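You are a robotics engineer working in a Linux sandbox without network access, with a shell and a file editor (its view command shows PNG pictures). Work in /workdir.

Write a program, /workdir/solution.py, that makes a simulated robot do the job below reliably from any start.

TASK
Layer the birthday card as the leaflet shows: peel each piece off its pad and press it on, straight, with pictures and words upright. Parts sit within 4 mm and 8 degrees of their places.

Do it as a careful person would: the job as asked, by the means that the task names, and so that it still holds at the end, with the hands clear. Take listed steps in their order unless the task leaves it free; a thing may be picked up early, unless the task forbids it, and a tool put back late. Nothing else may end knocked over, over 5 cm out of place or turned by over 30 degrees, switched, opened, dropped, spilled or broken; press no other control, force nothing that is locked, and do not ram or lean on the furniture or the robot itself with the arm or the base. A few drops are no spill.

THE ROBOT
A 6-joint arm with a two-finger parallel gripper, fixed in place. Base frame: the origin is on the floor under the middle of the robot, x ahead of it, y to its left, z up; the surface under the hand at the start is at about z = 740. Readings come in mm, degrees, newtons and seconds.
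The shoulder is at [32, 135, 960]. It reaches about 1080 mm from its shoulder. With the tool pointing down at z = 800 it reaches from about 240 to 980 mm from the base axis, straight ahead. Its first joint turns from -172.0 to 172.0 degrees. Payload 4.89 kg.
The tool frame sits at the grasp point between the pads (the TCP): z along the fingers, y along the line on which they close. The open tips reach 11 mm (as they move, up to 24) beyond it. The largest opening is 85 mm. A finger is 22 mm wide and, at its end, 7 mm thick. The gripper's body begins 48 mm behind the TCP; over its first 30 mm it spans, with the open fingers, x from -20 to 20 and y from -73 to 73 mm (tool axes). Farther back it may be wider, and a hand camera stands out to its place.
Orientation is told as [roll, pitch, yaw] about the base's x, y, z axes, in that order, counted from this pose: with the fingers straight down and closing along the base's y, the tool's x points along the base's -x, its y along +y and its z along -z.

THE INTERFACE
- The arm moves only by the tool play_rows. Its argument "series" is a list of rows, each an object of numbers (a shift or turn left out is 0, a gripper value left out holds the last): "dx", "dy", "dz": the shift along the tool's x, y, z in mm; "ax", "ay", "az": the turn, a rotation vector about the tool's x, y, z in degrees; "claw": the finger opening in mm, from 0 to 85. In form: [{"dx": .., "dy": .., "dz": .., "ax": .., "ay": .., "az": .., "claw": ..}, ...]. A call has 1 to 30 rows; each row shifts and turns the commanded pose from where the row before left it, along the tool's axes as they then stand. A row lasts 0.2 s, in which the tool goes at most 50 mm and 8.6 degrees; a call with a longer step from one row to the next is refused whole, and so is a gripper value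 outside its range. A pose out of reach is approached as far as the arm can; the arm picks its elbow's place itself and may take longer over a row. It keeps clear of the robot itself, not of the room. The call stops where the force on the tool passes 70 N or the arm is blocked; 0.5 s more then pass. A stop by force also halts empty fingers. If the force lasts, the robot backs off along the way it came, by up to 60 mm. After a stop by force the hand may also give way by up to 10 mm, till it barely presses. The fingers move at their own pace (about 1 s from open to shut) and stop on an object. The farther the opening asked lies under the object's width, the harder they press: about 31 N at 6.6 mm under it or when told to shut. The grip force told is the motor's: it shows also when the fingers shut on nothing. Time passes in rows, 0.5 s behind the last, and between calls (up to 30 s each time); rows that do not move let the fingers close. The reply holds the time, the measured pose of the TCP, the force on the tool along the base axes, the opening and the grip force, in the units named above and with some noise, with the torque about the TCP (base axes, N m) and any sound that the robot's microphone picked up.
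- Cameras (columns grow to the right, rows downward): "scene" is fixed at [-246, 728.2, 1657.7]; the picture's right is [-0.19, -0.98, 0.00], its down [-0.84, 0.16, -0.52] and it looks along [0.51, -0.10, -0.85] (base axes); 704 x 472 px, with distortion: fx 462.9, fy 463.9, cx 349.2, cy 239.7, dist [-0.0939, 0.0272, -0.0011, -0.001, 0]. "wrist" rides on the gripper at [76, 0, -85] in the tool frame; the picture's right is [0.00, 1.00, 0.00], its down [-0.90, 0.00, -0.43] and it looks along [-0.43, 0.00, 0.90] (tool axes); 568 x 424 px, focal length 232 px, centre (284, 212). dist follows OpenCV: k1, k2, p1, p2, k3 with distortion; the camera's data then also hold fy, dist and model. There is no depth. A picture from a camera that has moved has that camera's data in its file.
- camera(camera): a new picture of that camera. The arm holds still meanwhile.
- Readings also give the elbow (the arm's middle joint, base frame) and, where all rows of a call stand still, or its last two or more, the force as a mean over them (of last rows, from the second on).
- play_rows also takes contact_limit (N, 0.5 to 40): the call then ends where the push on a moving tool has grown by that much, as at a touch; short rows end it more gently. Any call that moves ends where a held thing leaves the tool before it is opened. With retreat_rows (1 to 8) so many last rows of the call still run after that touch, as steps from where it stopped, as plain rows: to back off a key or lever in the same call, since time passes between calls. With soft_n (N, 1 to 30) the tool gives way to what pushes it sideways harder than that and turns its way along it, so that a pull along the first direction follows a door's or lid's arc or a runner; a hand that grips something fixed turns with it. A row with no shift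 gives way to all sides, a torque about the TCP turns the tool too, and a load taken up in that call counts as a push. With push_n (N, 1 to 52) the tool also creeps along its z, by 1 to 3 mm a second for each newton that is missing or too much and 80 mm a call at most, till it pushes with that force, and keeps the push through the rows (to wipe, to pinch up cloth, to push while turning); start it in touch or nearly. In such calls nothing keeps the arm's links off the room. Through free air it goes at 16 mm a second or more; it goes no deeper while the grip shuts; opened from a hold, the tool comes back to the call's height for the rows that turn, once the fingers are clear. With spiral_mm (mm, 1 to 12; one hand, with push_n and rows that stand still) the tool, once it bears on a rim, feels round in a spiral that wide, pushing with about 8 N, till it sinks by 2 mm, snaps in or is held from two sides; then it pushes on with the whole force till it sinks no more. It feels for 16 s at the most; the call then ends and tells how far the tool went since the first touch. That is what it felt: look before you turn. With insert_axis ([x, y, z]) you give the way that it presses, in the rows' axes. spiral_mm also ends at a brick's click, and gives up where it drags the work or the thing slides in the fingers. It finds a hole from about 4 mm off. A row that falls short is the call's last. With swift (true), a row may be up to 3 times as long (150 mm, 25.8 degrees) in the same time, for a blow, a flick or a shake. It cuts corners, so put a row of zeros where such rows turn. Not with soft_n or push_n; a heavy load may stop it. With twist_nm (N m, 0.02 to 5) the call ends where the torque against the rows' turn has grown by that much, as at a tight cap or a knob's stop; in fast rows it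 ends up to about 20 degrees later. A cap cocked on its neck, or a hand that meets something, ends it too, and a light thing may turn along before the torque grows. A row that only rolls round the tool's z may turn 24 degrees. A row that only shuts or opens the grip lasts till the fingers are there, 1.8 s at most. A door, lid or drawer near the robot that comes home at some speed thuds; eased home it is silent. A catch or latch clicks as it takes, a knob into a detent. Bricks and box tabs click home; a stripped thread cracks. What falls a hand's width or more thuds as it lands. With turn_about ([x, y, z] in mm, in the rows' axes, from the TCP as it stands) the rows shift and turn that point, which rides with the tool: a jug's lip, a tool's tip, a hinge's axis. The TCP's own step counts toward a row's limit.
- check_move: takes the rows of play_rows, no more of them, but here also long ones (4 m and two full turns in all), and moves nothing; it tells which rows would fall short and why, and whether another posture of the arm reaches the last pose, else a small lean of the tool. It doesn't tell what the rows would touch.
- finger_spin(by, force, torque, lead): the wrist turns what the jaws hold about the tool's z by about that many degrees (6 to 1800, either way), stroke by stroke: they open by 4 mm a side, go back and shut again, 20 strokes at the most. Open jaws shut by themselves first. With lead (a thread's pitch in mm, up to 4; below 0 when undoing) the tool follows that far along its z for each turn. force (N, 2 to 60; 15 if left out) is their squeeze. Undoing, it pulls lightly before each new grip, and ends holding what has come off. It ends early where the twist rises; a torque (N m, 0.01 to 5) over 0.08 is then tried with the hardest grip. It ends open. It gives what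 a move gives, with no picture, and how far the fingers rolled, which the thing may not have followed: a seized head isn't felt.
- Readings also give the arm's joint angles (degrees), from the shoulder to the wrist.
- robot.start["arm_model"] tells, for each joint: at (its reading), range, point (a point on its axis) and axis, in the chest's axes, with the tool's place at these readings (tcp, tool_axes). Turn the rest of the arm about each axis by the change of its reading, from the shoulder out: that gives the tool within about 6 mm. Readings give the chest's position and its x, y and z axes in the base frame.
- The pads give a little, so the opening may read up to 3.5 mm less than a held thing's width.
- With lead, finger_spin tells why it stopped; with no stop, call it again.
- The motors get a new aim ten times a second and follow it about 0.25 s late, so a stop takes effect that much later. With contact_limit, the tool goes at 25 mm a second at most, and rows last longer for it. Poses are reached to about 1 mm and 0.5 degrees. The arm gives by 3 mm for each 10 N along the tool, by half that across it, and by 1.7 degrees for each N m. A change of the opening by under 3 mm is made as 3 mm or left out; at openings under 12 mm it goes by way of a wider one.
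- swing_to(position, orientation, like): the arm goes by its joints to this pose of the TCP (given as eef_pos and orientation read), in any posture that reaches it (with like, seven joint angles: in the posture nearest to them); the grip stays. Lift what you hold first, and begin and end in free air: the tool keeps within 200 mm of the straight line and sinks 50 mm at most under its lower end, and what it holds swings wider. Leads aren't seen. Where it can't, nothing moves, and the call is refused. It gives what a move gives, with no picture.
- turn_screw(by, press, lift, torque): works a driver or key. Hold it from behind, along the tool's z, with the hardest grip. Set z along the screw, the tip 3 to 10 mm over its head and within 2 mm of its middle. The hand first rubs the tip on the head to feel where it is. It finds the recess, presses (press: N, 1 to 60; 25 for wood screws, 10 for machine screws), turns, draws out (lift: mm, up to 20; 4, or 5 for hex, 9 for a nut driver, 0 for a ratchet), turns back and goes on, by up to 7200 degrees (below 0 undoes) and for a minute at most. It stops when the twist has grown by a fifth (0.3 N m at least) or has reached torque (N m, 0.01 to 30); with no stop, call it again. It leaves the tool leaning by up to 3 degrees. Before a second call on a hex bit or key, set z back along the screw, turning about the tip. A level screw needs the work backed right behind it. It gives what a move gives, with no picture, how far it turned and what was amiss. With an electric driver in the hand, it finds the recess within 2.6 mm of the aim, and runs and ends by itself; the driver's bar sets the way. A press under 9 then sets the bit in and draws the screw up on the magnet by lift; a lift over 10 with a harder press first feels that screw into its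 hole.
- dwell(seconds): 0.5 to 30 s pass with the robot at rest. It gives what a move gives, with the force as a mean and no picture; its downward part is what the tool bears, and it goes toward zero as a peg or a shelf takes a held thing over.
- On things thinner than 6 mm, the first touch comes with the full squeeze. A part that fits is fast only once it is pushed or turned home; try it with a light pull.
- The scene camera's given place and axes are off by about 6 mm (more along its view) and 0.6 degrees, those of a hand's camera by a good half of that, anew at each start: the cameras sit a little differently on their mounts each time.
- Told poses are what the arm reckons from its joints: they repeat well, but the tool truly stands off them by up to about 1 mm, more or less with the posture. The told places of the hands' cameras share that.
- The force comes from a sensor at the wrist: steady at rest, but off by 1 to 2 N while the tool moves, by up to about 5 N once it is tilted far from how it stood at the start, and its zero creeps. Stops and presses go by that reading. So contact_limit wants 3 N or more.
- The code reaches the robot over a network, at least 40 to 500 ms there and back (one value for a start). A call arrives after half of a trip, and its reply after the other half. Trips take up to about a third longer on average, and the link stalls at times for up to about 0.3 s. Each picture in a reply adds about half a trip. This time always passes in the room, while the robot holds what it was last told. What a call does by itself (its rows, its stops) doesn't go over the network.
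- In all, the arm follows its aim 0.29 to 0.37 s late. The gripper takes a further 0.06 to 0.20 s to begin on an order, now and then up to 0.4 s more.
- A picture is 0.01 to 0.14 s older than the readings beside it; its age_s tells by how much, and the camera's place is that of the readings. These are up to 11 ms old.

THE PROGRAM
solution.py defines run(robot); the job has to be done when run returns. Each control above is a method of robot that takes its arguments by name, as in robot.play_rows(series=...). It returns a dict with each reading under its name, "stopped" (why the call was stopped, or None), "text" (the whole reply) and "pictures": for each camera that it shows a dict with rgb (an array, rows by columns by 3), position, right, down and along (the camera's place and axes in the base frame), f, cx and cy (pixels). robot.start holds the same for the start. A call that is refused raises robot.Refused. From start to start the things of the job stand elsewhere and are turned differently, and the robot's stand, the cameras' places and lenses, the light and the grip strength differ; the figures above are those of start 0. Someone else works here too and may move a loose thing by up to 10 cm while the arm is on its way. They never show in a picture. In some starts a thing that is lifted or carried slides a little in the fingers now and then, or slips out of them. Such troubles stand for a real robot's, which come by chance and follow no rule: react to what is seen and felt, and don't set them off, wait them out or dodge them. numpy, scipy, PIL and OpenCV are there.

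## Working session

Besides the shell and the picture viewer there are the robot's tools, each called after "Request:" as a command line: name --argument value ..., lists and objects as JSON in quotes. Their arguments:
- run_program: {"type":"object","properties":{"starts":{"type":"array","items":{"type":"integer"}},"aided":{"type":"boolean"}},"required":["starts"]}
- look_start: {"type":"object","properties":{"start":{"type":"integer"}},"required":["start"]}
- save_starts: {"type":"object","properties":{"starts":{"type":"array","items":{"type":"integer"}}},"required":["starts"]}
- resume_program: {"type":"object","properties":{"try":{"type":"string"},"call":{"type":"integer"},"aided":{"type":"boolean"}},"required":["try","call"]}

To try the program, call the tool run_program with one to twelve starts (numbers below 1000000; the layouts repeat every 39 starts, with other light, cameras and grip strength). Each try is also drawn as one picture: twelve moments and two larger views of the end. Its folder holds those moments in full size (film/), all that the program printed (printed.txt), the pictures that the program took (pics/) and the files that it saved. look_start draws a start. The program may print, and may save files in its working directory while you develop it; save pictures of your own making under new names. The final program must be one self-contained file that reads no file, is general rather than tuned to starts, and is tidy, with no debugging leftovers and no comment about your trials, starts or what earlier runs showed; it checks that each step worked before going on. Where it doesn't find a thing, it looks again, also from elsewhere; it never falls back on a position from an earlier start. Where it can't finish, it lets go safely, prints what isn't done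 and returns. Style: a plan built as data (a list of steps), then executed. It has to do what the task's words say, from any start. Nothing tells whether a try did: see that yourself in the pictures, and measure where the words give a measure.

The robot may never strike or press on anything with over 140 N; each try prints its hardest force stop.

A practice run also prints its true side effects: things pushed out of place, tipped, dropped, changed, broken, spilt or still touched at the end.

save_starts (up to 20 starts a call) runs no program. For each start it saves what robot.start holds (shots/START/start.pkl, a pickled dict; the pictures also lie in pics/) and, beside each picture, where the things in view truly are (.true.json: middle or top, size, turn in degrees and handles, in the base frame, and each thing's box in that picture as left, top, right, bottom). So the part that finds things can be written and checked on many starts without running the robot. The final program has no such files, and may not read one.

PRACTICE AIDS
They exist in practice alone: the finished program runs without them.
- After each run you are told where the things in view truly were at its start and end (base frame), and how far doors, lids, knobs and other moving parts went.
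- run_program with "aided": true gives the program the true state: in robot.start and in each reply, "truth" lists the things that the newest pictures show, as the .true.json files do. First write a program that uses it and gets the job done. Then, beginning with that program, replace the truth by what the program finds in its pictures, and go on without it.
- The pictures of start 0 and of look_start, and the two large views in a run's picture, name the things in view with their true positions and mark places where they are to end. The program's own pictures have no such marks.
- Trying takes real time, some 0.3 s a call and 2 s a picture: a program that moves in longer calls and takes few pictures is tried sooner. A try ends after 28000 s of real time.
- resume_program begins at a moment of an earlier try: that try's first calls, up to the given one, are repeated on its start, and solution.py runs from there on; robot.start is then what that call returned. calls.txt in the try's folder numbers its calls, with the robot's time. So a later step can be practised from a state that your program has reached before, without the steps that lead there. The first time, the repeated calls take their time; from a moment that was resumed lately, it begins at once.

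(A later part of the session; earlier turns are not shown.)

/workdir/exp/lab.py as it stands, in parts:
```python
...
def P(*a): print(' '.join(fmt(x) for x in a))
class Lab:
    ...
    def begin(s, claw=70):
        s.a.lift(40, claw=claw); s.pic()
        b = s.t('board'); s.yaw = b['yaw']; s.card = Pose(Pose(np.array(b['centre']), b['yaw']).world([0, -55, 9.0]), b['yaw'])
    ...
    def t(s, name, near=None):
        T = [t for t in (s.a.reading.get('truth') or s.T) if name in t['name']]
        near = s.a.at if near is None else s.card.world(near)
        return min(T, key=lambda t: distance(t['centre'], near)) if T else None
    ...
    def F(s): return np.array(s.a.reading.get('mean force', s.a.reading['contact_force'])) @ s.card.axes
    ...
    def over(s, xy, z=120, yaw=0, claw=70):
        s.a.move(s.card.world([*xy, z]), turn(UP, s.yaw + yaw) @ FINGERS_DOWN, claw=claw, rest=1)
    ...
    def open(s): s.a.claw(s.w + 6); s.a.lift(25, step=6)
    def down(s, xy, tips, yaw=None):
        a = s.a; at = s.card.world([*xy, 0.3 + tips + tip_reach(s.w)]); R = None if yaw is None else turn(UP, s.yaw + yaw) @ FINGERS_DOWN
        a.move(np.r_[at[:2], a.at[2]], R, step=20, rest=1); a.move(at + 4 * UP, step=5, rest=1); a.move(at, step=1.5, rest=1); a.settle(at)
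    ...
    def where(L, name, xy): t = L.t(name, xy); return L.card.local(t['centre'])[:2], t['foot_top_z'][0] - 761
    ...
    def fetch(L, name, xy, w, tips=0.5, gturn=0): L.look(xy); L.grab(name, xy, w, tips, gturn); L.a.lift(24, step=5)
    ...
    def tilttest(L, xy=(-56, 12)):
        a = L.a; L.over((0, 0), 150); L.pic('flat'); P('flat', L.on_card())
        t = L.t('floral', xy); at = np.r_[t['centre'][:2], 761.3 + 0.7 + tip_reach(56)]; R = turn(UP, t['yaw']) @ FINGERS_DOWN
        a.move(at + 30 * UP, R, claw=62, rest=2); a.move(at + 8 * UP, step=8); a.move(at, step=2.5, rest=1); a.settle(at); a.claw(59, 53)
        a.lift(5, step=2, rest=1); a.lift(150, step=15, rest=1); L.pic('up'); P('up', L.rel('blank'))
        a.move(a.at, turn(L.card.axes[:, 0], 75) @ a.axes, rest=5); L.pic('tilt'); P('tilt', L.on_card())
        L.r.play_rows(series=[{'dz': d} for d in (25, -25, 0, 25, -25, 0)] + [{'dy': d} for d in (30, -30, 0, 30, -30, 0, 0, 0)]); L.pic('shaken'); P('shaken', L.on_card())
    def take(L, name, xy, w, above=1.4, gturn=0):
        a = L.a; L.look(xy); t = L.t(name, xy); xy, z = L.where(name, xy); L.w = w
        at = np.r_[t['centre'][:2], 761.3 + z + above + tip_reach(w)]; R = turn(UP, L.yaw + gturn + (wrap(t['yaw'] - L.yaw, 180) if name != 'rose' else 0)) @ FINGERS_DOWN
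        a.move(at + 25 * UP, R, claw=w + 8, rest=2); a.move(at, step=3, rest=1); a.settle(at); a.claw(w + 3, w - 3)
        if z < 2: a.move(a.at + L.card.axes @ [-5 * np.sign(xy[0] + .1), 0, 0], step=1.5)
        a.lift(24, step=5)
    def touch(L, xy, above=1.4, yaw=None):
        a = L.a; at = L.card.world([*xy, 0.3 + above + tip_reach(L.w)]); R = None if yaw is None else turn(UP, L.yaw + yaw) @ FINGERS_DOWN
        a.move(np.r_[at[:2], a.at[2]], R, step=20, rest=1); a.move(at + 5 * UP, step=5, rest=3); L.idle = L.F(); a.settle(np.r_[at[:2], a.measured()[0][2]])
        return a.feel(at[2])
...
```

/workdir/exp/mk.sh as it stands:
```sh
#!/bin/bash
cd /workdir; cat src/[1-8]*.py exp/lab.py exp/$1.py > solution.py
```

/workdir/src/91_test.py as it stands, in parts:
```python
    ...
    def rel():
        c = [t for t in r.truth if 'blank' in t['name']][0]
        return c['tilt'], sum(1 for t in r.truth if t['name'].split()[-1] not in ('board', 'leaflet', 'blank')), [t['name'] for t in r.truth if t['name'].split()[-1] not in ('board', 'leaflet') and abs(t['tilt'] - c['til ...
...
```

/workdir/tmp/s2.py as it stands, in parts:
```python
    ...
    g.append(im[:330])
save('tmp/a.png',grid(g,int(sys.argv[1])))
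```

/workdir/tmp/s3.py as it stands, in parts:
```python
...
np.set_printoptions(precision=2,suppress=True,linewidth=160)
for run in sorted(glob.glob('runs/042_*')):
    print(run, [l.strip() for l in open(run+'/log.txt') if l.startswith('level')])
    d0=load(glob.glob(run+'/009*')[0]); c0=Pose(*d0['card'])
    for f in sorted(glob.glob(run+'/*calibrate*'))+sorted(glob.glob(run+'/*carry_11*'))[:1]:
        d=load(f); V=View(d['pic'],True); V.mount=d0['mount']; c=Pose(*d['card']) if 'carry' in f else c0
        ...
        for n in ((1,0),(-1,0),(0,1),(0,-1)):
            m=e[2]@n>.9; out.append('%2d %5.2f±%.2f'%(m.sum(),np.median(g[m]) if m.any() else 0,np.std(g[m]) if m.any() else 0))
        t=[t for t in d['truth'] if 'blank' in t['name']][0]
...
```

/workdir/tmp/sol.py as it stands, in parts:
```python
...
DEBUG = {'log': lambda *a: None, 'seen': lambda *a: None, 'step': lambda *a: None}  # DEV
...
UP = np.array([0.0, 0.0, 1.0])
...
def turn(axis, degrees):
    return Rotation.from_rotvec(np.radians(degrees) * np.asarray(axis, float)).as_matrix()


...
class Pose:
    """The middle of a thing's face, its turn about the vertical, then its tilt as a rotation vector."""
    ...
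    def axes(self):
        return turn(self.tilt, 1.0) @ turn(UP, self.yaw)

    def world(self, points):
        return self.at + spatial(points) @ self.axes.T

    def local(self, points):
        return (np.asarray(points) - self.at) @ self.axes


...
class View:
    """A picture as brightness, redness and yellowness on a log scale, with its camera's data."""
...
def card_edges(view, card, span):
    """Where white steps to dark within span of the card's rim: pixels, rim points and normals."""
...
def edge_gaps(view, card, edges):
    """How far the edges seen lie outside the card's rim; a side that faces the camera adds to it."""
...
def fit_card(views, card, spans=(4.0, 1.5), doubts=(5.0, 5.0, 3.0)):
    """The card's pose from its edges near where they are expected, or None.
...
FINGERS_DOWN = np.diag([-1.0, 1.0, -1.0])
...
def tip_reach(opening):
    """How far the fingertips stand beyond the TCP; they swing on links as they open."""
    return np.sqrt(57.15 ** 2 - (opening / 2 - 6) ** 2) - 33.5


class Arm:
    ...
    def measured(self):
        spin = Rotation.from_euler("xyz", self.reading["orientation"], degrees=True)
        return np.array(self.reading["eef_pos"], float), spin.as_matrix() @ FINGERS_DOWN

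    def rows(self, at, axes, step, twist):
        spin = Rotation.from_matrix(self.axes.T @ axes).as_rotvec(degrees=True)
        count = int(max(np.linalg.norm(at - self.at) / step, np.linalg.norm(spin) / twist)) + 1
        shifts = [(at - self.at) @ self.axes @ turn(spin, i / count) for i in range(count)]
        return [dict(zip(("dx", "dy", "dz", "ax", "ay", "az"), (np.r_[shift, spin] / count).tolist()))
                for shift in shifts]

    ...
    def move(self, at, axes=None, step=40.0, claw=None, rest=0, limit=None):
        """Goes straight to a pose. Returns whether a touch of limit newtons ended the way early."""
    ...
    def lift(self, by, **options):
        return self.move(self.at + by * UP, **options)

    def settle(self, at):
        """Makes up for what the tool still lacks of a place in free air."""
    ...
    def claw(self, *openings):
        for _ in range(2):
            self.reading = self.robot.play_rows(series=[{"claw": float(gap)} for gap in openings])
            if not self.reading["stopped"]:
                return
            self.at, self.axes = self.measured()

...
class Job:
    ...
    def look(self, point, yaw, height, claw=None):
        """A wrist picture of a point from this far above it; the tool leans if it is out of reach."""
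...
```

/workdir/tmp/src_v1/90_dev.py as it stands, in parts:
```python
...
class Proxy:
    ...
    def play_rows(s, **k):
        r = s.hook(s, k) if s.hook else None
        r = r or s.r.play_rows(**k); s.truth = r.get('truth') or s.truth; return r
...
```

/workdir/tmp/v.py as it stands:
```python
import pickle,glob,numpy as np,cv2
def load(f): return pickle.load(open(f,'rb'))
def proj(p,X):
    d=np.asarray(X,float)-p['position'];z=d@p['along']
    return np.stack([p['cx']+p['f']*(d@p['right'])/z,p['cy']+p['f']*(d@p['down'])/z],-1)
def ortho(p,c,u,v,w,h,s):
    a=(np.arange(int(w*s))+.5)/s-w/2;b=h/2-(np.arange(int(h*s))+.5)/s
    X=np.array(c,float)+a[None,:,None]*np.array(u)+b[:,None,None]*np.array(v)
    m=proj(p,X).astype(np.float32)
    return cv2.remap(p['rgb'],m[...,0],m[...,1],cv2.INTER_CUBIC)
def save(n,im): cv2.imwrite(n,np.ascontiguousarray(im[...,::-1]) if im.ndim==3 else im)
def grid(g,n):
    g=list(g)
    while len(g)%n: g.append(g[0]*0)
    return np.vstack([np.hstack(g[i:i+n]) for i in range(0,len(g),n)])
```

```bash
cd /workdir && cat > tmp/s4.py <<'E'
import sys; sys.path.insert(0,'tmp')
from v import *
from sol import *
np.set_printoptions(precision=2,suppress=True,linewidth=160)
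def show(views,c):
    for V in views:
        e=card_edges(V,c,3.0); g=edge_gaps(V,c,e); out=[]
        for n in ((1,0),(-1,0),(0,1),(0,-1)):
            m=e[2]@n>.9; out.append('%2d %5.2f'%(m.sum(),np.median(g[m]) if m.any() else 0))
        print('    ',' | '.join(out), V.picture.get('age_s'))
for run in ['runs/042_start2']:
    ds=[load(f) for f in sorted(glob.glob(run+'/*calibrate*'))]
    c0=Pose(*ds[0]['card']); t=[t for t in ds[0]['truth'] if 'blank' in t['name']][0]; print('rough',c0.local(t['centre']),c0.yaw-t['yaw'])
    md=(10,10,20,1,1,.5)
    for spans in ((24,12,5,2),(24,12,12,5,5,2),(24,),(24,12),(24,12,5)):
        views=[View(d['pic'],True) for d in ds]
        c=fit_card(views,c0,spans,(30,30,10,10,*md)); print(spans,c and c.at,views[0].mount,DEBUG['card'])
        if c and len(spans)>3: show(views,c)
g=[]
for d in ds: g.append(d['pic']['rgb'][:300])
save('tmp/a.png',grid(g,2))
E
python3 tmp/s4.py
```

```text
rough [-3.87 -2.72 -1.  ] 0.2466812928965254
(24, 12, 5, 2) [243.33 639.78 748.8 ] [ 4.05 -6.17  9.98  0.25 -0.07  0.13] (612, np.int64(612), np.float64(0.3319553269354749))
     33  0.23 | 24 -0.86 | 47  0.23 | 40  0.00 0.024
     33  0.01 | 33 -0.01 | 47 -0.03 | 35  0.01 0.018
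     33 -0.73 | 33  0.51 | 47 -0.01 | 47  0.01 0.019
     33  0.24 | 33 -0.01 | 47  0.00 | 47  0.49 0.035
(24, 12, 12, 5, 5, 2) [243.33 639.79 748.55] [ 4.06 -6.26 10.22  0.25 -0.07  0.13] (612, np.int64(612), np.float64(0.331609835112151))
     33  0.23 | 24 -0.99 | 47  0.23 | 40  0.00 0.024
     33  0.01 | 33 -0.01 | 47 -0.03 | 35  0.01 0.018
     33 -0.73 | 33  0.51 | 47 -0.01 | 47  0.01 0.019
     33  0.24 | 33 -0.01 | 47  0.00 | 47  0.49 0.035
(24,) [243.33 639.78 753.14] [ 4.17 -4.39  5.98  0.21 -0.1   0.13] (603, np.int64(603), np.float64(0.32345876340327673))
(24, 12) [243.32 639.78 752.41] [ 4.09 -4.73  6.63  0.21 -0.08  0.12] (612, np.int64(612), np.float64(0.32489271648576573))
(24, 12, 5) [243.33 639.79 751.78] [ 4.08 -4.95  7.23  0.22 -0.08  0.13] (612, np.int64(612), np.float64(0.3286553524749143))
```

View /workdir/tmp/a.png

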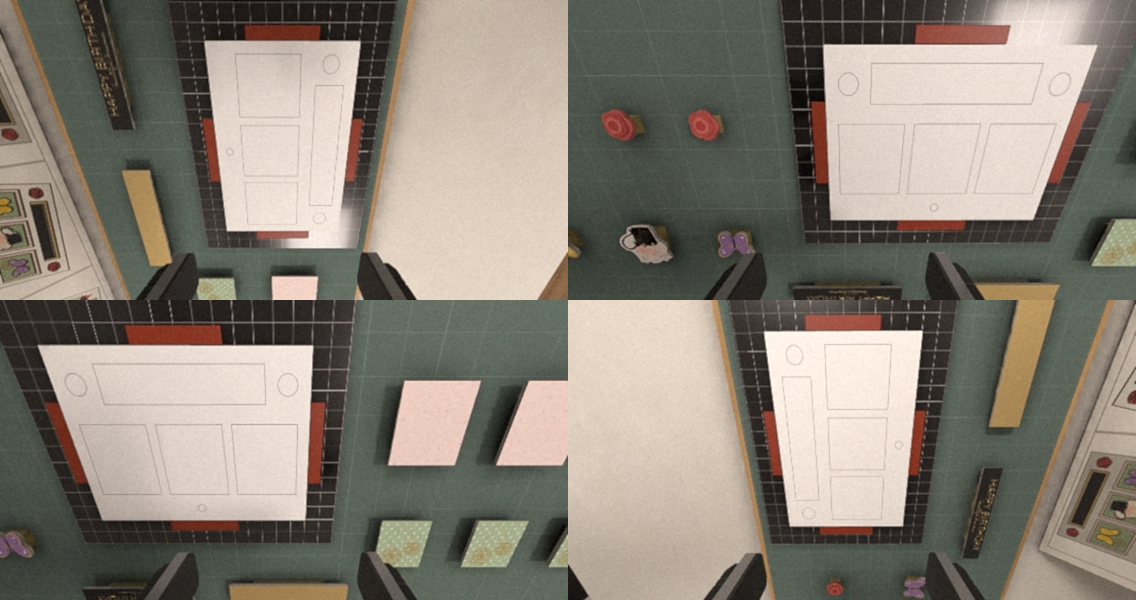

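```bash
cd /workdir
cat > tmp/s5.py <<'E'
import sys; sys.path.insert(0,'tmp')
from v import *
from sol import *
np.set_printoptions(precision=3,suppress=True,linewidth=160)
for run in sorted(glob.glob('runs/042_*')+glob.glob('runs/024_*')):
    ds=[load(f) for f in sorted(glob.glob(run+'/*calibrate*'))][:4]
    c0=Pose(*ds[0]['card']); md=(10,10,20,1,1,.5)
    views=[View(d['pic'],True) for d in ds]
    c=fit_card(views,c0,(24,12,5,2),(30,30,10,.02,*md)); m0=views[0].mount.copy()
    E=[card_edges(V,c,2.5) for V in views]; cc=np.array([views[0].picture['cx'],views[0].picture['cy']]); f=views[0].picture['f']
    def gaps(x):
        p=Pose(c.at+[x[0],x[1],0],c.yaw+x[2]); out=[]
        for V,(px,a,b) in zip(views,E):
            V.mount=m0+x[3:9]; q=(px-cc)/f; q=q*(1+x[9]+x[10]*(q**2).sum(1,keepdims=True))
            out.append(edge_gaps(V,p,(q*f+cc,a,b))+x[11])
        return np.concatenate(out)
    print(run,'dist' in views[0].picture,m0)
    for name,ex in (('none',(1e-6,1e-6,1e-6)),('f',(.02,1e-6,1e-6)),('k',(1e-6,.02,1e-6)),('fk',(.02,.02,1e-6))):
        d=np.r_[5,5,3,md,ex]; x=least_squares(lambda x:np.r_[gaps(x),x/d],np.zeros(12),loss='soft_l1',f_scale=.4,x_scale=d).x
        print('   ',name,'%.2f'%np.std(gaps(x)),(m0+x[3:9]).round(1),x[9:11])
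E
python3 tmp/s5.py
```

```text
runs/024_start14 False [-0.926 -3.609 -1.582 -0.28   0.103 -0.186]
    none 0.17 [-0.9 -3.7 -1.6 -0.3  0.1 -0.2] [-0.  0.]
    f 0.16 [-1.  -3.7 -2.8 -0.3  0.1 -0.2] [-0.006  0.   ]
    k 0.16 [-1.  -3.9 -1.3 -0.3  0.1 -0.2] [-0.     0.003]
    fk 0.15 [-1.  -3.8 -2.2 -0.3  0.1 -0.2] [-0.004  0.002]
runs/024_start31 False [ 1.138 -2.74   6.378  0.45  -0.54  -0.34 ]
    none 0.15 [ 1.1 -2.7  6.4  0.5 -0.5 -0.3] [-0.  0.]
    f 0.15 [ 1.1 -2.7  6.   0.5 -0.5 -0.3] [-0.002 -0.   ]
    k 0.15 [ 1.1 -2.7  6.4  0.5 -0.5 -0.3] [-0.  0.]
    fk 0.15 [ 1.2 -2.7  5.9  0.5 -0.5 -0.3] [-0.002 -0.   ]
runs/042_start2 False [ 4.063 -1.008 -1.042  0.218 -0.071  0.137]
    none 0.34 [ 4.1 -1.  -1.   0.2 -0.1  0.1] [-0.  0.]
    f 0.33 [ 4.1 -0.9 -3.1  0.2 -0.1  0.1] [-0.011  0.   ]
    k 0.30 [ 4.1 -1.6 -0.1  0.1 -0.1  0.1] [-0.     0.009]
    fk 0.30 [ 4.1 -1.5 -0.9  0.1 -0.1  0.1] [-0.004  0.008]
runs/042_start3 False [ 0.404 -3.811  5.041  0.272  0.151  0.006]
    none 0.22 [ 0.4 -3.8  5.   0.3  0.2  0. ] [-0.  0.]
    f 0.21 [ 0.4 -3.7  3.7  0.3  0.2 -0. ] [-0.008  0.   ]
    k 0.18 [ 0.4 -4.4  5.7  0.1  0.2 -0. ] [0.    0.007]
    fk 0.18 [ 0.4 -4.4  5.7  0.1  0.2 -0. ] [0.    0.007]
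runs/042_start31 False [ 1.245 -2.63   6.465  0.489 -0.585 -0.277]
    none 0.14 [ 1.2 -2.6  6.5  0.5 -0.6 -0.3] [-0.  0.]
    f 0.14 [ 1.2 -2.6  6.3  0.5 -0.6 -0.3] [-0.001 -0.   ]
    k 0.14 [ 1.2 -2.6  6.5  0.5 -0.6 -0.3] [-0.  0.]
    fk 0.14 [ 1.3 -2.6  6.2  0.5 -0.6 -0.3] [-0.001 -0.   ]
runs/042_start4 False [-1.901  2.674  0.33   0.045 -0.235  0.075]
    none 0.14 [-1.9  2.7  0.3  0.1 -0.2  0.1] [-0.  0.]
    f 0.14 [-1.9  2.7 -0.3  0.1 -0.2  0.1] [-0.004  0.   ]
    k 0.14 [-1.9  2.6  0.6  0.  -0.2  0.1] [-0.     0.002]
    fk 0.14 [-1.9  2.6  0.2  0.  -0.2  0.1] [-0.002  0.002]
runs/042_start5 False [ 2.34   1.854  0.906  0.135  0.158 -0.046]
    none 0.20 [ 2.4  1.8  0.8  0.1  0.2 -0. ] [-0.  0.]
    f 0.20 [ 2.4  1.8 -0.2  0.1  0.2 -0.1] [-0.006  0.   ]
    k 0.18 [ 2.4  1.4  1.4  0.   0.2 -0.1] [-0.     0.005]
    fk 0.18 [ 2.4  1.4  1.2  0.   0.2 -0.1] [-0.001  0.005]
runs/042_start6 False [ 4.076  1.526 -6.928  0.493  0.693 -0.251]
    none 0.26 [ 4.1  1.5 -7.   0.5  0.7 -0.3] [-0.  0.]
    f 0.25 [ 4.   1.5 -8.9  0.5  0.7 -0.3] [-0.011  0.   ]
    k 0.22 [ 4.1  0.7 -6.1  0.3  0.7 -0.3] [-0.     0.008]
    fk 0.22 [ 4.1  0.8 -6.5  0.3  0.7 -0.3] [-0.002  0.008]
```

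```bash
cd /workdir && for s in 5 4 31; do tail -4 runs/042_start$s/log.txt | cut -c1-200; tail -14 runs/042_start$s/calls.txt | paste -sd' '; done
cat > exp/e4.py <<'E'
def run(robot):
    L = Lab(robot); a = L.a; L.begin()
    for name, xy, w in (('floral', (-56, 12), 56), ('floral', (56, 12), 56), ('foil', (-35, -41), 26)):
        L.look((0, 0)); t = L.t(name, xy); c = np.array(t['centre'][:2]) + (name == 'foil') * L.card.axes[:2, 0] * -35
        at = np.r_[c, 762.4 + 0.7 + tip_reach(w)]; R = turn(UP, t['yaw']) @ FINGERS_DOWN
        a.move(at + 30 * UP, R, claw=w + 8, rest=2); a.move(at + 8 * UP, step=8); a.move(at, step=2.5, rest=3); a.settle(at); f0 = L.F(); a.claw(w + 3, w - 3); f1 = L.F()
        a.lift(5, step=2, rest=2); P(name, f0, f1, a.reading['opening'], a.reading['grasp_force'], L.rel(name, xy), L.rel('blank'), L.t('blank')['foot_top_z'])
        a.move(at, step=2, rest=1); a.claw(w + 8); a.lift(25, step=6)
E
exp/mk.sh e4
```

```text
card [79 79 0.11] [0.74 -0.07 0.00]
check pic 79 0.88 vs place [0.00 -1.0 0.00] 0.00 vs truth [0.85 -1.1 1.4] 0.97 tilt 0
END worst [2.1 1.0] card tilt 0 []
TILT 0 14 [floral mat dandelion tile purple butterfly topper]
466 698.7 s camera 467 700.1 s play_rows 468 703.4 s play_rows 469 703.5 s camera 470 706.8 s play_rows 471 709.9 s play_rows 472 711.0 s play_rows 473 712.2 s play_rows 474 713.3 s play_rows 475 715.0 s play_rows 476 716.3 s play_rows 477 719.3 s play_rows 478 719.3 s camera 479 723.7 s play_rows
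check pic 86 0.88 vs place [-0.00 -1.00 0.00] 0.00 vs truth [0.57 -0.21 0.56] -0.10 tilt 0
END worst [1.6 1.0] card tilt 0 []
stop stopped in row 3: the held thing left the tool; the commande [283.0 688.5 787.9]
TILT 0 14 []
487 770.2 s camera 488 771.8 s play_rows 489 771.9 s camera 490 773.5 s play_rows 491 776.9 s play_rows 492 777.0 s camera 493 780.6 s play_rows 494 783.8 s play_rows 495 785.4 s play_rows 496 786.8 s play_rows 497 787.8 s play_rows 498 790.8 s play_rows 499 791.0 s camera 500 795.5 s play_rows
check pic 80 0.88 vs place [1.5 -0.00 0.00] 0.00 vs truth [0.27 1.00 0.36] 0.94 tilt 0
END worst [2.2 1.0] card tilt 0 []
stop stopped in row 11: the held thing left the tool; the command [588.7 386.4 932.1]
TILT 0 14 [floral mat dandelion tile purple butterfly topper]
448 718.9 s camera 449 720.4 s play_rows 450 723.8 s play_rows 451 723.9 s camera 452 727.4 s play_rows 453 730.6 s play_rows 454 731.8 s play_rows 455 733.0 s play_rows 456 735.1 s play_rows 457 736.6 s play_rows 458 739.4 s play_rows 459 740.4 s play_rows 460 740.5 s camera 461 745.0 s play_rows
```

```bash
cd /workdir && tail -8 solution.py | cut -c1-120 && ls runs | tail -2
```

```text
def run(robot):
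    L = Lab(robot); a = L.a; L.begin()
    for name, xy, w in (('floral', (-56, 12), 56), ('floral', (56, 12), 56), ('foil', (-35, -41), 26)):
        L.look((0, 0)); t = L.t(name, xy); c = np.array(t['centre'][:2]) + (name == 'foil') * L.card.axes[:2, 0] * -35
        at = np.r_[c, 762.4 + 0.7 + tip_reach(w)]; R = turn(UP, t['yaw']) @ FINGERS_DOWN
        a.move(at + 30 * UP, R, claw=w + 8, rest=2); a.move(at + 8 * UP, step=8); a.move(at, step=2.5, rest=3); a.settle
        a.lift(5, step=2, rest=2); P(name, f0, f1, a.reading['opening'], a.reading['grasp_force'], L.rel(name, xy), L.re
        a.move(at, step=2, rest=1); a.claw(w + 8); a.lift(25, step=6)
046_start3
047_start3
```

Request:
resume_program --try "042_start5" --call 469 --aided true

```text
start 5: the program ran to its end; ended at 759 s after 39 calls; force stops 0; side effects: none; picture: runs/048_start5/film.png
truly, at the start (base frame, mm): floral mat middle [110.0, 753.0, 766.0], turned -45.0 degrees; dandelion tile middle [180.0, 824.0, 766.0], turned -45.0 degrees; floral mat middle [52.0, 811.0, 766.0], turned -45.0 degrees; dandelion tile middle [122.0, 882.0, 766.0], turned -45.0 degrees; floral mat middle [-6.0, 869.0, 766.0], turned -45.0 degrees; dandelion tile middle [64.0, 940.0, 766.0], turned -45.0 degrees; mug topper middle [484.0, 520.0, 766.0], turned -45.0 degrees; purple butterfly topper middle [428.0, 576.0, 766.0], turned -45.0 degrees; yellow butterfly topper middle [541.0, 463.0, 766.0], turned -45.0 degrees; champagne foil strip middle [293.0, 795.0, 766.0], turned -45.0 degrees; sentiment strip middle [400.0, 689.0, 766.0], turned -45.0 degrees; paper rose middle [357.0, 506.0, 769.0], turned -45.0 degrees; paper rose middle [400.0, 463.0, 769.0], turned -45.0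 degrees; resin bow middle [456.0, 407.0, 768.0], turned -45.0 degrees; penciled card blank middle [244.0, 640.0, 760.0], turned -45.0 degrees; card making board middle [283.0, 679.0, 752.0], turned -45.0 degrees
truly, at the end (base frame, mm): floral mat middle [290.0, 609.0, 763.0], turned -45.0 degrees; dandelion tile middle [290.0, 609.0, 767.0], turned -45.0 degrees; floral mat middle [250.0, 649.0, 764.0], turned -45.0 degrees; dandelion tile middle [251.0, 648.0, 768.0], turned -44.0 degrees; floral mat middle [211.0, 689.0, 764.0], turned -45.0 degrees; dandelion tile middle [214.0, 689.0, 768.0], turned -45.0 degrees; mug topper middle [251.0, 648.0, 772.0], turned -46.0 degrees; purple butterfly topper middle [207.0, 684.0, 772.0], turned -45.0 degrees; champagne foil strip middle [213.0, 611.0, 764.0], turned -45.0 degrees; sentiment strip middle [213.0, 611.0, 768.0], turned -45.0 degrees; paper rose middle [161.0, 663.0, 767.0], turned -45.0 degrees; paper rose middle [265.0, 559.0, 766.0], turned -46.0 degrees; resin bow middle [281.0, 678.0, 766.0], turned -45.0 degrees; penciled card blank middle [243.0, 640.0, 761.0], turned -45.0 degrees; card making board middle [283.0, 679.0, 752.0], turned -45.0 degrees; birthday card leaflet middle [497.0, 870.0, 873.0], turned -43.0 degrees
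floral [-0.07 -0.21 -0.30] [-0.35 -0.16 -0.31] 56.1 17.2 floral(-57 11 z5 y0 t0) blank(0 -0 z-2 y0 t0) [759.0 761.0]
floral [-0.64 -0.21 -0.60] [-0.30 -0.08 -0.53] 56.1 16.9 floral(54 10 z4 y0 t0) blank(-1 -1 z2 y0 t0) [763.0 766.0]
foil [-0.07 -0.49 0.30] [-0.25 -0.79 1.5] 26.0 16.6 foil(-1 -41 z5 y0 t1) blank(-1 -1 z-2 y0 t1) [759.0 763.0]
```

```bash
cd /workdir
cat > exp/e4.py <<'E'
def run(robot):
    L = Lab(robot); L.begin(); L.tilttest((56, 12))
E
exp/mk.sh e4
```

```text
(no output)
```

Request:
resume_program --try "042_start5" --call 469 --aided true

```text
start 5: the program ran to its end; ended at 727 s after 15 calls; force stops 0; side effects: bc mat0 is still touched; picture: runs/049_start5/film.png
truly, at the start (base frame, mm): floral mat middle [110.0, 753.0, 766.0], turned -45.0 degrees; dandelion tile middle [180.0, 824.0, 766.0], turned -45.0 degrees; floral mat middle [52.0, 811.0, 766.0], turned -45.0 degrees; dandelion tile middle [122.0, 882.0, 766.0], turned -45.0 degrees; floral mat middle [-6.0, 869.0, 766.0], turned -45.0 degrees; dandelion tile middle [64.0, 940.0, 766.0], turned -45.0 degrees; mug topper middle [484.0, 520.0, 766.0], turned -45.0 degrees; purple butterfly topper middle [428.0, 576.0, 766.0], turned -45.0 degrees; yellow butterfly topper middle [541.0, 463.0, 766.0], turned -45.0 degrees; champagne foil strip middle [293.0, 795.0, 766.0], turned -45.0 degrees; sentiment strip middle [400.0, 689.0, 766.0], turned -45.0 degrees; paper rose middle [357.0, 506.0, 769.0], turned -45.0 degrees; paper rose middle [400.0, 463.0, 769.0], turned -45.0 degrees; resin bow middle [456.0, 407.0, 768.0], turned -45.0 degrees; penciled card blank middle [244.0, 640.0, 760.0], turned -45.0 degrees; card making board middle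 [283.0, 679.0, 752.0], turned -45.0 degrees
truly, at the end (base frame, mm): floral mat middle [304.0, 621.0, 930.0], turned -45.0 degrees; dandelion tile middle [301.0, 619.0, 932.0], turned -45.0 degrees; floral mat middle [252.0, 649.0, 763.0], turned -45.0 degrees; dandelion tile middle [252.0, 648.0, 767.0], turned -44.0 degrees; floral mat middle [212.0, 688.0, 763.0], turned -45.0 degrees; dandelion tile middle [216.0, 688.0, 767.0], turned -45.0 degrees; mug topper middle [252.0, 648.0, 771.0], turned -46.0 degrees; purple butterfly topper middle [209.0, 684.0, 771.0], turned -45.0 degrees; yellow butterfly topper middle [298.0, 614.0, 927.0], turned -45.0 degrees; champagne foil strip middle [215.0, 611.0, 763.0], turned -45.0 degrees; sentiment strip middle [216.0, 611.0, 767.0], turned -45.0 degrees; paper rose middle [163.0, 663.0, 765.0], turned -45.0 degrees; paper rose middle [266.0, 559.0, 765.0], turned -46.0 degrees; resin bow middle [282.0, 678.0, 765.0], turned -45.0 degrees; penciled card blank middle [244.0, 640.0, 760.0], turned -45.0 degrees; card making board middle [283.0, 679.0, 752.0], turned -45.0 degrees
flat [[floral 58 0] [dandel 58 0] [floral 12 0] [dandel 13 0] [floral 58 0] [dandel 57 0] [mug to 16 0] [purple 57 0] [yellow 58 0] [champa 41 0] [sentim 42 0] [paper  84 0] [paper  84 0] [resin  54 0] [pencil 0 0]]
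up blank(0 -0 z-2 y0 t0)
tilt [[floral 182 75] [dandel 182 75] [floral 12 0] [dandel 13 0] [floral 58 0] [dandel 56 0] [mug to 16 0] [purple 57 0] [yellow 177 75] [champa 41 0] [sentim 41 0] [paper  84 0] [paper  84 0] [resin  54 0] [pencil 0 0]]
shaken [[floral 181 75] [dandel 182 75] [floral 12 0] [dandel 13 0] [floral 58 0] [dandel 56 0] [mug to 16 0] [purple 57 0] [yellow 177 75] [champa 41 0] [sentim 41 0] [paper  84 0] [paper  84 0] [resin  54 0] [pencil 0 0]]
```

```bash
cd /workdir
cat > exp/e14.py <<'E'
def nudge(L, name, xy, edge, way, z=1.5):
    a = L.a; R = turn(UP, L.yaw) @ FINGERS_DOWN; p = L.where(name, xy)[0]; claw = 50
    # the outer side of one finger pushes
    y = p[1] + edge - way * (claw / 2 + 7 + 3.0)
    at = L.card.world([p[0], y, 1.4 + z + tip_reach(claw)])
    a.move(at + 25 * UP, R, claw=claw, rest=2); a.move(at, step=3, rest=3); f0 = L.F(); fs = []
    for i in range(14):
        aim = a.at + L.card.axes @ [0, .7 * way, 0]; a.move(aim, rest=3); a.at = aim; fs.append(-way * (L.F() - f0)[1])
        if fs[-1] > 2.0: break
    P(name, xy, fs, L.rel(name, xy), L.rel('blank')); a.move(at, step=2); a.lift(25, step=6)
def run(robot):
    L = Lab(robot); L.begin(); L.look((0, 0))
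    nudge(L, 'floral', (-56, 12), 28, -1); nudge(L, 'foil', (0, -41), -13, 1); nudge(L, 'floral', (56, 12), 28, -1); nudge(L, 'floral', (0, 12), -28, 1)
E
exp/mk.sh e14
```

```text
(no output)
```

Request:
resume_program --try "042_start5" --call 469 --aided true

```text
start 5: the program ran to its end; ended at 798 s after 57 calls; force stops 0; side effects: none; picture: runs/050_start5/film.png
truly, at the start (base frame, mm): floral mat middle [110.0, 753.0, 766.0], turned -45.0 degrees; dandelion tile middle [180.0, 824.0, 766.0], turned -45.0 degrees; floral mat middle [52.0, 811.0, 766.0], turned -45.0 degrees; dandelion tile middle [122.0, 882.0, 766.0], turned -45.0 degrees; floral mat middle [-6.0, 869.0, 766.0], turned -45.0 degrees; dandelion tile middle [64.0, 940.0, 766.0], turned -45.0 degrees; mug topper middle [484.0, 520.0, 766.0], turned -45.0 degrees; purple butterfly topper middle [428.0, 576.0, 766.0], turned -45.0 degrees; yellow butterfly topper middle [541.0, 463.0, 766.0], turned -45.0 degrees; champagne foil strip middle [293.0, 795.0, 766.0], turned -45.0 degrees; sentiment strip middle [400.0, 689.0, 766.0], turned -45.0 degrees; paper rose middle [357.0, 506.0, 769.0], turned -45.0 degrees; paper rose middle [400.0, 463.0, 769.0], turned -45.0 degrees; resin bow middle [456.0, 407.0, 768.0], turned -45.0 degrees; penciled card blank middle [244.0, 640.0, 760.0], turned -45.0 degrees; card making board middle [283.0, 679.0, 752.0], turned -45.0 degrees
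truly, at the end (base frame, mm): floral mat middle [292.0, 608.0, 763.0], turned -45.0 degrees; dandelion tile middle [292.0, 609.0, 767.0], turned -45.0 degrees; floral mat middle [254.0, 650.0, 763.0], turned -46.0 degrees; dandelion tile middle [254.0, 649.0, 767.0], turned -45.0 degrees; floral mat middle [208.0, 684.0, 763.0], turned -46.0 degrees; dandelion tile middle [211.0, 684.0, 767.0], turned -46.0 degrees; mug topper middle [254.0, 649.0, 771.0], turned -47.0 degrees; purple butterfly topper middle [204.0, 679.0, 771.0], turned -46.0 degrees; champagne foil strip middle [216.0, 611.0, 763.0], turned -45.0 degrees; sentiment strip middle [216.0, 610.0, 767.0], turned -45.0 degrees; paper rose middle [163.0, 663.0, 765.0], turned -45.0 degrees; paper rose middle [267.0, 559.0, 765.0], turned -46.0 degrees; resin bow middle [283.0, 677.0, 765.0], turned -45.0 degrees; penciled card blank middle [245.0, 640.0, 760.0], turned -45.0 degrees; card making board middle [283.0, 679.0, 752.0], turned -45.0 degrees; birthday card leaflet middle [497.0, 870.0, 873.0], turned -43.0 degrees
floral [-56 12] [0.06 -0.08 0.23 0.23 0.98 0.83 0.09 0.64 0.49 0.40 0.41 2.0] floral(-57 4 z0 y0 t0) blank(0 -0 z-2 y1 t0)
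foil [0 -41] [0.01 0.26 0.29 0.30 1.4 1.3 1.2 1.9 1.9 2.0] foil(1 -41 z0 y0 t0) blank(0 -0 z-2 y1 t0)
floral [56 12] [0.10 0.08 -0.02 0.04 0.01 1.3 2.2] floral(57 10 z0 y0 t0) blank(1 -1 z-2 y0 t0)
floral [0 12] [0.08 0.25 1.8 0.62 -0.02 0.47 2.0 2.1] floral(0 14 z0 y-1 t0) blank(1 1 z-2 y0 t0)
```

```bash
cd /workdir
cat >> exp/lab.py <<'E'
    def go(L, *ways):
        a = L.a; rows = []
        for at, sp, rs in ways:
            rows += a.rows(at, a.axes, sp, 8) + [{'dz': 0}] * rs; a.at = at
        for i in range(0, len(rows), 30): a.reading = L.r.play_rows(series=rows[i:i + 30])
        if a.reading['stopped']: a.at, a.axes = a.measured()
    def shear(L, name, xy, half, way, z, n=11, step=.5):
        """claw 5; push along card x"""
        a = L.a; p = L.where(name, xy)[0]; W = lambda x, z: L.card.world([x, p[1], z + .5 + tip_reach(5)]); x = p[0] - way * (half + 11 + 2.5)
        a.move(W(x, 22), turn(UP, L.yaw) @ FINGERS_DOWN, rest=1); L.go((W(x, z + 1.3), 5, 3)); f0 = L.F(); fs = []
        for i in range(n):
            L.go((W(x + way * (3.0 + step * i), z + 1.3), 1.0, 2)); fs.append(-way * (L.F() - f0)[0])
        L.go((W(x, z + 1.3), 3, 0), (W(x, 22), 8, 1))
        return fs
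    def top(L, name, xy, top, force, rest=6, up=1.9):
        a = L.a; p = L.where(name, xy)[0]; W = lambda z: L.card.world([*p, z + .5 + tip_reach(5)])
        a.move(W(22), turn(UP, L.yaw) @ FINGERS_DOWN, rest=3); f0 = L.F()
        L.go((W(top + 3), 6, 0), (W(top - force * .46), 1.0, rest)); f = L.F() - f0
        L.go((W(top + 2), up, 0), (W(22), 6, 1))
        return f
E
cat > exp/e15.py <<'E'
def run(robot):
    L = Lab(robot); a = L.a; L.begin()
    L.fetch('floral', (-175, -15), 56); L.down((0, 0), 0.7, 0); L.open(); L.look((0, 0)); L.over((0, 0), 50, claw=5); way = 1
    P('none', L.shear('floral', (0, 0), 25, -1, 0))
    for force in (3, 6, 9, 15, 25) * 2:
        f = L.top('floral', (0, 0), 4, force); way = -np.sign(L.where('floral', (0, 0))[0][0] + .01)
        P(f, L.shear('floral', (0, 0), 25, way, 0), L.rel('floral'))
E
exp/mk.sh e15
```

```text
(no output)
```

Request:
resume_program --try "024_start14" --call 23 --aided true

```text
start 14: the program ran to its end; ended at 381 s after 204 calls; force stops 0; side effects: none; picture: runs/051_start14/film.png
truly, at the start (base frame, mm): floral mat middle [145.0, 788.0, 766.0], turned -45.0 degrees; dandelion tile middle [216.0, 859.0, 766.0], turned -45.0 degrees; floral mat middle [87.0, 846.0, 766.0], turned -45.0 degrees; dandelion tile middle [158.0, 917.0, 766.0], turned -45.0 degrees; floral mat middle [29.0, 904.0, 766.0], turned -45.0 degrees; dandelion tile middle [100.0, 975.0, 766.0], turned -45.0 degrees; mug topper middle [519.0, 555.0, 766.0], turned -45.0 degrees; purple butterfly topper middle [463.0, 612.0, 766.0], turned -45.0 degrees; yellow butterfly topper middle [576.0, 499.0, 766.0], turned -45.0 degrees; champagne foil strip middle [329.0, 831.0, 766.0], turned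 -45.0 degrees; sentiment strip middle [435.0, 725.0, 766.0], turned -45.0 degrees; paper rose middle [392.0, 541.0, 769.0], turned -45.0 degrees; paper rose middle [435.0, 499.0, 769.0], turned -45.0 degrees; resin bow middle [491.0, 442.0, 768.0], turned -45.0 degrees; penciled card blank middle [279.0, 675.0, 760.0], turned -45.0 degrees; card making board middle [318.0, 714.0, 752.0], turned -45.0 degrees
truly, at the end (base frame, mm): floral mat middle [283.0, 672.0, 763.0], turned -45.0 degrees; dandelion tile middle [216.0, 859.0, 766.0], turned -45.0 degrees; floral mat middle [87.0, 846.0, 766.0], turned -45.0 degrees; dandelion tile middle [158.0, 917.0, 766.0], turned -45.0 degrees; floral mat middle [29.0, 904.0, 766.0], turned -45.0 degrees; dandelion tile middle [100.0, 975.0, 766.0], turned -45.0 degrees; champagne foil strip middle [329.0, 831.0, 766.0], turned -45.0 degrees; sentiment strip middle [435.0, 725.0, 766.0], turned -45.0 degrees; resin bow middle [491.0, 442.0, 768.0], turned -45.0 degrees; penciled card blank middle [280.0, 675.0, 760.0], turned -45.0 degrees; card making board middle [318.0, 714.0, 752.0], turned -45.0 degrees; birthday card leaflet middle [499.0, 927.0, 873.0], turned -44.0 degrees
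none [0.33 0.34 0.36 0.37 0.32 0.58 0.73 0.71 0.71 0.78 0.73]
[0.68 -0.86 5.2] [0.00 0.04 2.6 2.7 3.7 5.3 2.3 0.04 0.16 0.03 0.01] floral(-1 1 z0 y0 t0)
[0.18 -0.76 7.2] [-0.50 -0.39 1.5 2.0 4.3 -0.07 0.07 -0.16 -0.16 0.08 0.04] floral(4 -1 z0 y0 t0)
[0.29 -1.3 8.8] [0.52 0.54 1.3 1.7 1.6 4.4 4.4 4.5 0.39 0.42 0.40] floral(-1 -0 z0 y0 t0)
[1.3 -3.9 15.2] [0.31 0.22 0.23 3.0 4.5 4.5 1.6 0.40 0.43 0.18 0.21] floral(4 -0 z0 y0 t0)
[0.21 -4.1 25.7] [-0.17 -0.21 2.6 2.6 3.4 2.5 -0.03 0.40 0.40 0.07 0.04] floral(-1 -0 z0 y0 t0)
[0.19 -0.87 3.7] [0.21 1.2 0.72 3.7 4.0 4.0 6.0 0.86 0.07 0.01 0.07] floral(4 -1 z0 y0 t0)
[0.49 -1.4 6.8] [-0.20 -0.21 0.11 1.7 2.0 4.2 4.2 4.2 0.11 0.22 0.25] floral(-1 -1 z0 y0 t0)
[0.57 -0.69 8.5] [0.18 0.30 0.29 3.3 3.2 5.2 7.0 6.9 7.3 2.1 -0.15] floral(-6 -0 z0 y0 t0)
[3.0 -2.8 14.9] [0.59 0.62 0.58 0.62 0.64 0.56 0.40 0.46 0.46 0.33 0.42] floral(-1 -1 z0 y0 t0)
[2.4 -7.8 25.6] [1.3 1.8 3.4 3.6 -0.15 -0.11 1.6 2.4 3.8 4.1 0.71] floral(5 1 z0 y0 t0)
```

```bash
cd /workdir
cat > exp/e15.py <<'E'
def run(robot):
    L = Lab(robot); a = L.a; L.begin()
    L.fetch('floral', (-175, -15), 56); L.down((0, 0), 0.7, 0); L.open(); L.look((0, 0)); L.over((0, 0), 50, claw=5); out = []
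    L.shear('floral', (0, 0), 25, -1, 0, 4, 1.5)
    for force in (0.7, 1.5, 2.5, 5, 5, 9.5, 9.5, 13) * 9:
        f = L.top('floral', (0, 0), 4, force); way = -np.sign(L.where('floral', (0, 0))[0][0] + .01)
        fs = L.shear('floral', (0, 0), 25, way, 0, 6, 1.15); out.append((f[2], np.hypot(*f[:2]), np.ptp(fs), fs[-1] - min(fs)))
    for i in range(0, len(out), 4): P(*sorted(out)[i:i + 4])
E
exp/mk.sh e15
```

```text
(no output)
```

Request:
resume_program --try "024_start14" --call 23 --aided true

```text
start 14: the program ran to its end; ended at 1738 s after 891 calls; force stops 0; side effects: none; picture: runs/052_start14/film.png
truly, at the start (base frame, mm): floral mat middle [145.0, 788.0, 766.0], turned -45.0 degrees; dandelion tile middle [216.0, 859.0, 766.0], turned -45.0 degrees; floral mat middle [87.0, 846.0, 766.0], turned -45.0 degrees; dandelion tile middle [158.0, 917.0, 766.0], turned -45.0 degrees; floral mat middle [29.0, 904.0, 766.0], turned -45.0 degrees; dandelion tile middle [100.0, 975.0, 766.0], turned -45.0 degrees; mug topper middle [519.0, 555.0, 766.0], turned -45.0 degrees; purple butterfly topper middle [463.0, 612.0, 766.0], turned -45.0 degrees; yellow butterfly topper middle [576.0, 499.0, 766.0], turned -45.0 degrees; champagne foil strip middle [329.0, 831.0, 766.0], turned -45.0 degrees; sentiment strip middle [435.0, 725.0, 766.0], turned -45.0 degrees; paper rose middle [392.0, 541.0, 769.0], turned -45.0 degrees; paper rose middle [435.0, 499.0, 769.0], turned -45.0 degrees; resin bow middle [491.0, 442.0, 768.0], turned -45.0 degrees; penciled card blank middle [279.0, 675.0, 760.0], turned -45.0 degrees; card making board middle [318.0, 714.0, 752.0], turned -45.0 degrees
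truly, at the end (base frame, mm): floral mat middle [281.0, 672.0, 763.0], turned -45.0 degrees; dandelion tile middle [216.0, 859.0, 766.0], turned -45.0 degrees; floral mat middle [87.0, 846.0, 766.0], turned -45.0 degrees; dandelion tile middle [158.0, 917.0, 766.0], turned -45.0 degrees; floral mat middle [29.0, 904.0, 766.0], turned -45.0 degrees; dandelion tile middle [100.0, 975.0, 766.0], turned -45.0 degrees; champagne foil strip middle [329.0, 831.0, 766.0], turned -45.0 degrees; sentiment strip middle [435.0, 725.0, 766.0], turned -45.0 degrees; resin bow middle [491.0, 442.0, 768.0], turned -45.0 degrees; penciled card blank middle [280.0, 675.0, 760.0], turned -45.0 degrees; card making board middle [318.0, 714.0, 752.0], turned -45.0 degrees; birthday card leaflet middle [499.0, 927.0, 873.0], turned -44.0 degrees
[0.05 0.14 10.8 0.37] [0.21 0.08 0.65 0.19] [0.50 0.37 10.3 0.56] [0.68 0.34 3.1 0.83]
[0.74 0.50 3.7 0.11] [1.1 0.61 5.5 5.0] [1.2 0.07 8.1 0.21] [1.3 0.32 8.1 0.17]
[1.8 0.50 4.6 1.1] [2.0 0.74 8.3 0.00] [2.2 0.52 8.0 0.22] [2.3 0.94 0.35 0.11]
[2.4 0.20 0.92 0.39] [2.4 0.40 1.8 1.5] [2.5 0.46 3.9 0.00] [2.6 0.47 4.2 0.48]
[2.7 0.41 0.82 0.64] [2.8 0.30 4.3 0.44] [2.8 0.03 7.8 1.9] [2.8 1.4 3.0 0.32]
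[2.8 0.21 8.3 0.00] [2.9 0.63 0.74 0.40] [2.9 0.60 7.9 0.30] [2.9 1.5 2.0 0.51]
[3.0 0.40 1.2 0.12] [3.1 0.44 3.9 0.00] [3.3 0.10 4.6 0.13] [4.3 1.2 5.4 0.00]
[4.5 0.31 7.2 0.33] [4.6 0.73 6.1 0.12] [4.6 0.89 4.1 4.1] [4.7 0.82 6.4 3.7]
[4.9 0.54 4.0 0.88] [5.0 0.93 0.81 0.42] [5.1 0.78 2.5 0.22] [5.1 0.92 2.8 2.4]
[5.5 0.48 3.4 0.06] [5.5 1.3 7.0 0.31] [6.5 1.2 7.6 0.08] [6.5 0.65 8.7 0.00]
[6.6 1.2 7.1 0.21] [6.8 0.79 3.5 0.80] [6.9 0.23 3.9 0.33] [7.1 2.3 8.0 0.16]
[7.2 1.2 1.3 1.1] [8.2 0.76 1.5 0.47] [8.5 1.4 7.5 1.3] [8.6 1.9 4.1 4.1]
[8.7 1.7 9.2 0.11] [8.7 2.3 7.7 0.03] [8.7 1.9 0.57 0.00] [8.7 2.6 1.4 0.00]
[8.8 2.0 9.3 0.44] [8.8 2.5 7.8 0.62] [8.8 2.2 4.5 1.6] [9.1 1.8 1.2 0.08]
[9.2 0.69 5.8 1.4] [9.2 2.6 8.9 0.00] [9.3 2.0 1.2 0.35] [9.3 2.9 5.1 0.23]
[9.3 3.0 5.6 0.00] [9.4 2.0 3.6 3.6] [9.8 2.4 4.1 4.1] [11.5 2.4 11.0 11.0]
[12.7 2.5 3.5 0.18] [13.1 3.9 4.1 0.37] [13.2 3.7 11.0 11.0] [13.3 3.3 6.3 6.3]
[13.4 3.4 3.3 0.25] [13.4 3.3 4.7 0.07] [13.5 3.9 2.3 0.35] [13.9 3.6 3.6 1.2]
```

```bash
cd /workdir
cat > exp/e16.py <<'E'
def run(robot):
    L = Lab(robot); a = L.a; L.begin()
    L.fetch('floral', (-175, -15), 56); L.down((0, 0), 0.7, 0); L.open()
    L.fetch('dandelion', (-175, 85), 48); L.down((0, 0), 4.7, 0); L.open()
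    L.take('rose', (175, -15), 19.5); L.touch((0, -46)); L.open()
    L.take('bow', (315, -15), 39, gturn=90); L.touch((0, 46)); L.open()
    L.look((0, 0)); L.over((0, 0), 50, claw=5)
    def follows(name, xy, half, z):
        c = L.where('blank', (0, 0))[0][0]; p = L.where(name, xy)[0]; way = -np.sign(c if abs(c) > .3 else p[0] + .01)
        W = lambda x, z: L.card.world([x, p[1], z + .5 + tip_reach(5)]); x = p[0] - way * (half + 11 + 2.5)
        L.go((W(x, 22), 20, 1), (W(x, z + 1.3), 5, 1), (W(x + way * 7, z + 1.3), .8, 2)); c2 = L.where('blank', (0, 0))[0][0]
        L.go((W(x, z + 1.3), 3, 0), (W(x, 22), 8, 1))
        return way * (c2 - c)
    for name, xy, half, z, top, n in (('dandelion', (0, 0), 21, 4, 8, 20), ('rose', (0, -46), 9.7, 0, 9, 10), ('bow', (0, 46), 19.5, 0, 7.5, 8)):
        out = {4.5: [], 9: []}
        for force in (4.5, 9) * n:
            L.top(name, xy, top, force)
            if L.where(name, xy)[1] > z + 2: P('cling', name, out); return
            out[force].append('%.0f' % follows(name, xy, half, z))
        P(name, out[4.5], out[9], L.rel(name, xy), L.rel('floral', xy))
E
exp/mk.sh e16
```

```text
(no output)
```

Request:
resume_program --try "024_start14" --call 23 --aided true

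```text
start 14: the program ran to its end; ended at 1224 s after 440 calls; force stops 0; side effects: none; picture: runs/053_start14/film.png
truly, at the start (base frame, mm): floral mat middle [145.0, 788.0, 766.0], turned -45.0 degrees; dandelion tile middle [216.0, 859.0, 766.0], turned -45.0 degrees; floral mat middle [87.0, 846.0, 766.0], turned -45.0 degrees; dandelion tile middle [158.0, 917.0, 766.0], turned -45.0 degrees; floral mat middle [29.0, 904.0, 766.0], turned -45.0 degrees; dandelion tile middle [100.0, 975.0, 766.0], turned -45.0 degrees; mug topper middle [519.0, 555.0, 766.0], turned -45.0 degrees; purple butterfly topper middle [463.0, 612.0, 766.0], turned -45.0 degrees; yellow butterfly topper middle [576.0, 499.0, 766.0], turned -45.0 degrees; champagne foil strip middle [329.0, 831.0, 766.0], turned -45.0 degrees; sentiment strip middle [435.0, 725.0, 766.0], turned -45.0 degrees; paper rose middle [392.0, 541.0, 769.0], turned -45.0 degrees; paper rose middle [435.0, 499.0, 769.0], turned -45.0 degrees; resin bow middle [491.0, 442.0, 768.0], turned -45.0 degrees; penciled card blank middle [279.0, 675.0, 760.0], turned -45.0 degrees; card making board middle [318.0, 714.0, 752.0], turned -45.0 degrees
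truly, at the end (base frame, mm): floral mat middle [281.0, 676.0, 763.0], turned -45.0 degrees; dandelion tile middle [282.0, 676.0, 767.0], turned -46.0 degrees; floral mat middle [87.0, 847.0, 766.0], turned -45.0 degrees; dandelion tile middle [158.0, 917.0, 766.0], turned -45.0 degrees; floral mat middle [29.0, 905.0, 766.0], turned -45.0 degrees; dandelion tile middle [100.0, 975.0, 766.0], turned -45.0 degrees; yellow butterfly topper middle [576.0, 499.0, 766.0], turned -45.0 degrees; champagne foil strip middle [329.0, 831.0, 766.0], turned -45.0 degrees; sentiment strip middle [435.0, 725.0, 766.0], turned -45.0 degrees; paper rose middle [247.0, 642.0, 765.0], turned -46.0 degrees; paper rose middle [435.0, 499.0, 769.0], turned -45.0 degrees; resin bow middle [315.0, 697.0, 765.0], turned -45.0 degrees; card making board middle [318.0, 714.0, 752.0], turned -45.0 degrees; penciled card blank middle [279.0, 675.0, 760.0], turned -45.0 degrees; birthday card leaflet middle [499.0, 927.0, 873.0], turned -44.0 degrees
dandelion [1 1 1 1 1 1 1 1 1 1 1 1 1 1 1 1 1 1 1 1] [1 1 1 1 1 1 1 1 1 1 1 1 1 1 1 1 1 1 1 1] dandel(2 3 z4 y0 t0) floral(1 4 z0 y1 t0)
rose [1 1 1 1 1 1 1 1 1 1] [1 1 1 1 1 1 1 1 1 1] rose(1 -45 z0 y-1 t0) floral(2 3 z0 y1 t0)
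bow [1 -0 -0 -0 1 -0 -0 1] [1 1 1 1 -0 -0 -0 1] bow(10 41 z0 y0 t0) floral(1 2 z0 y0 t0)
```

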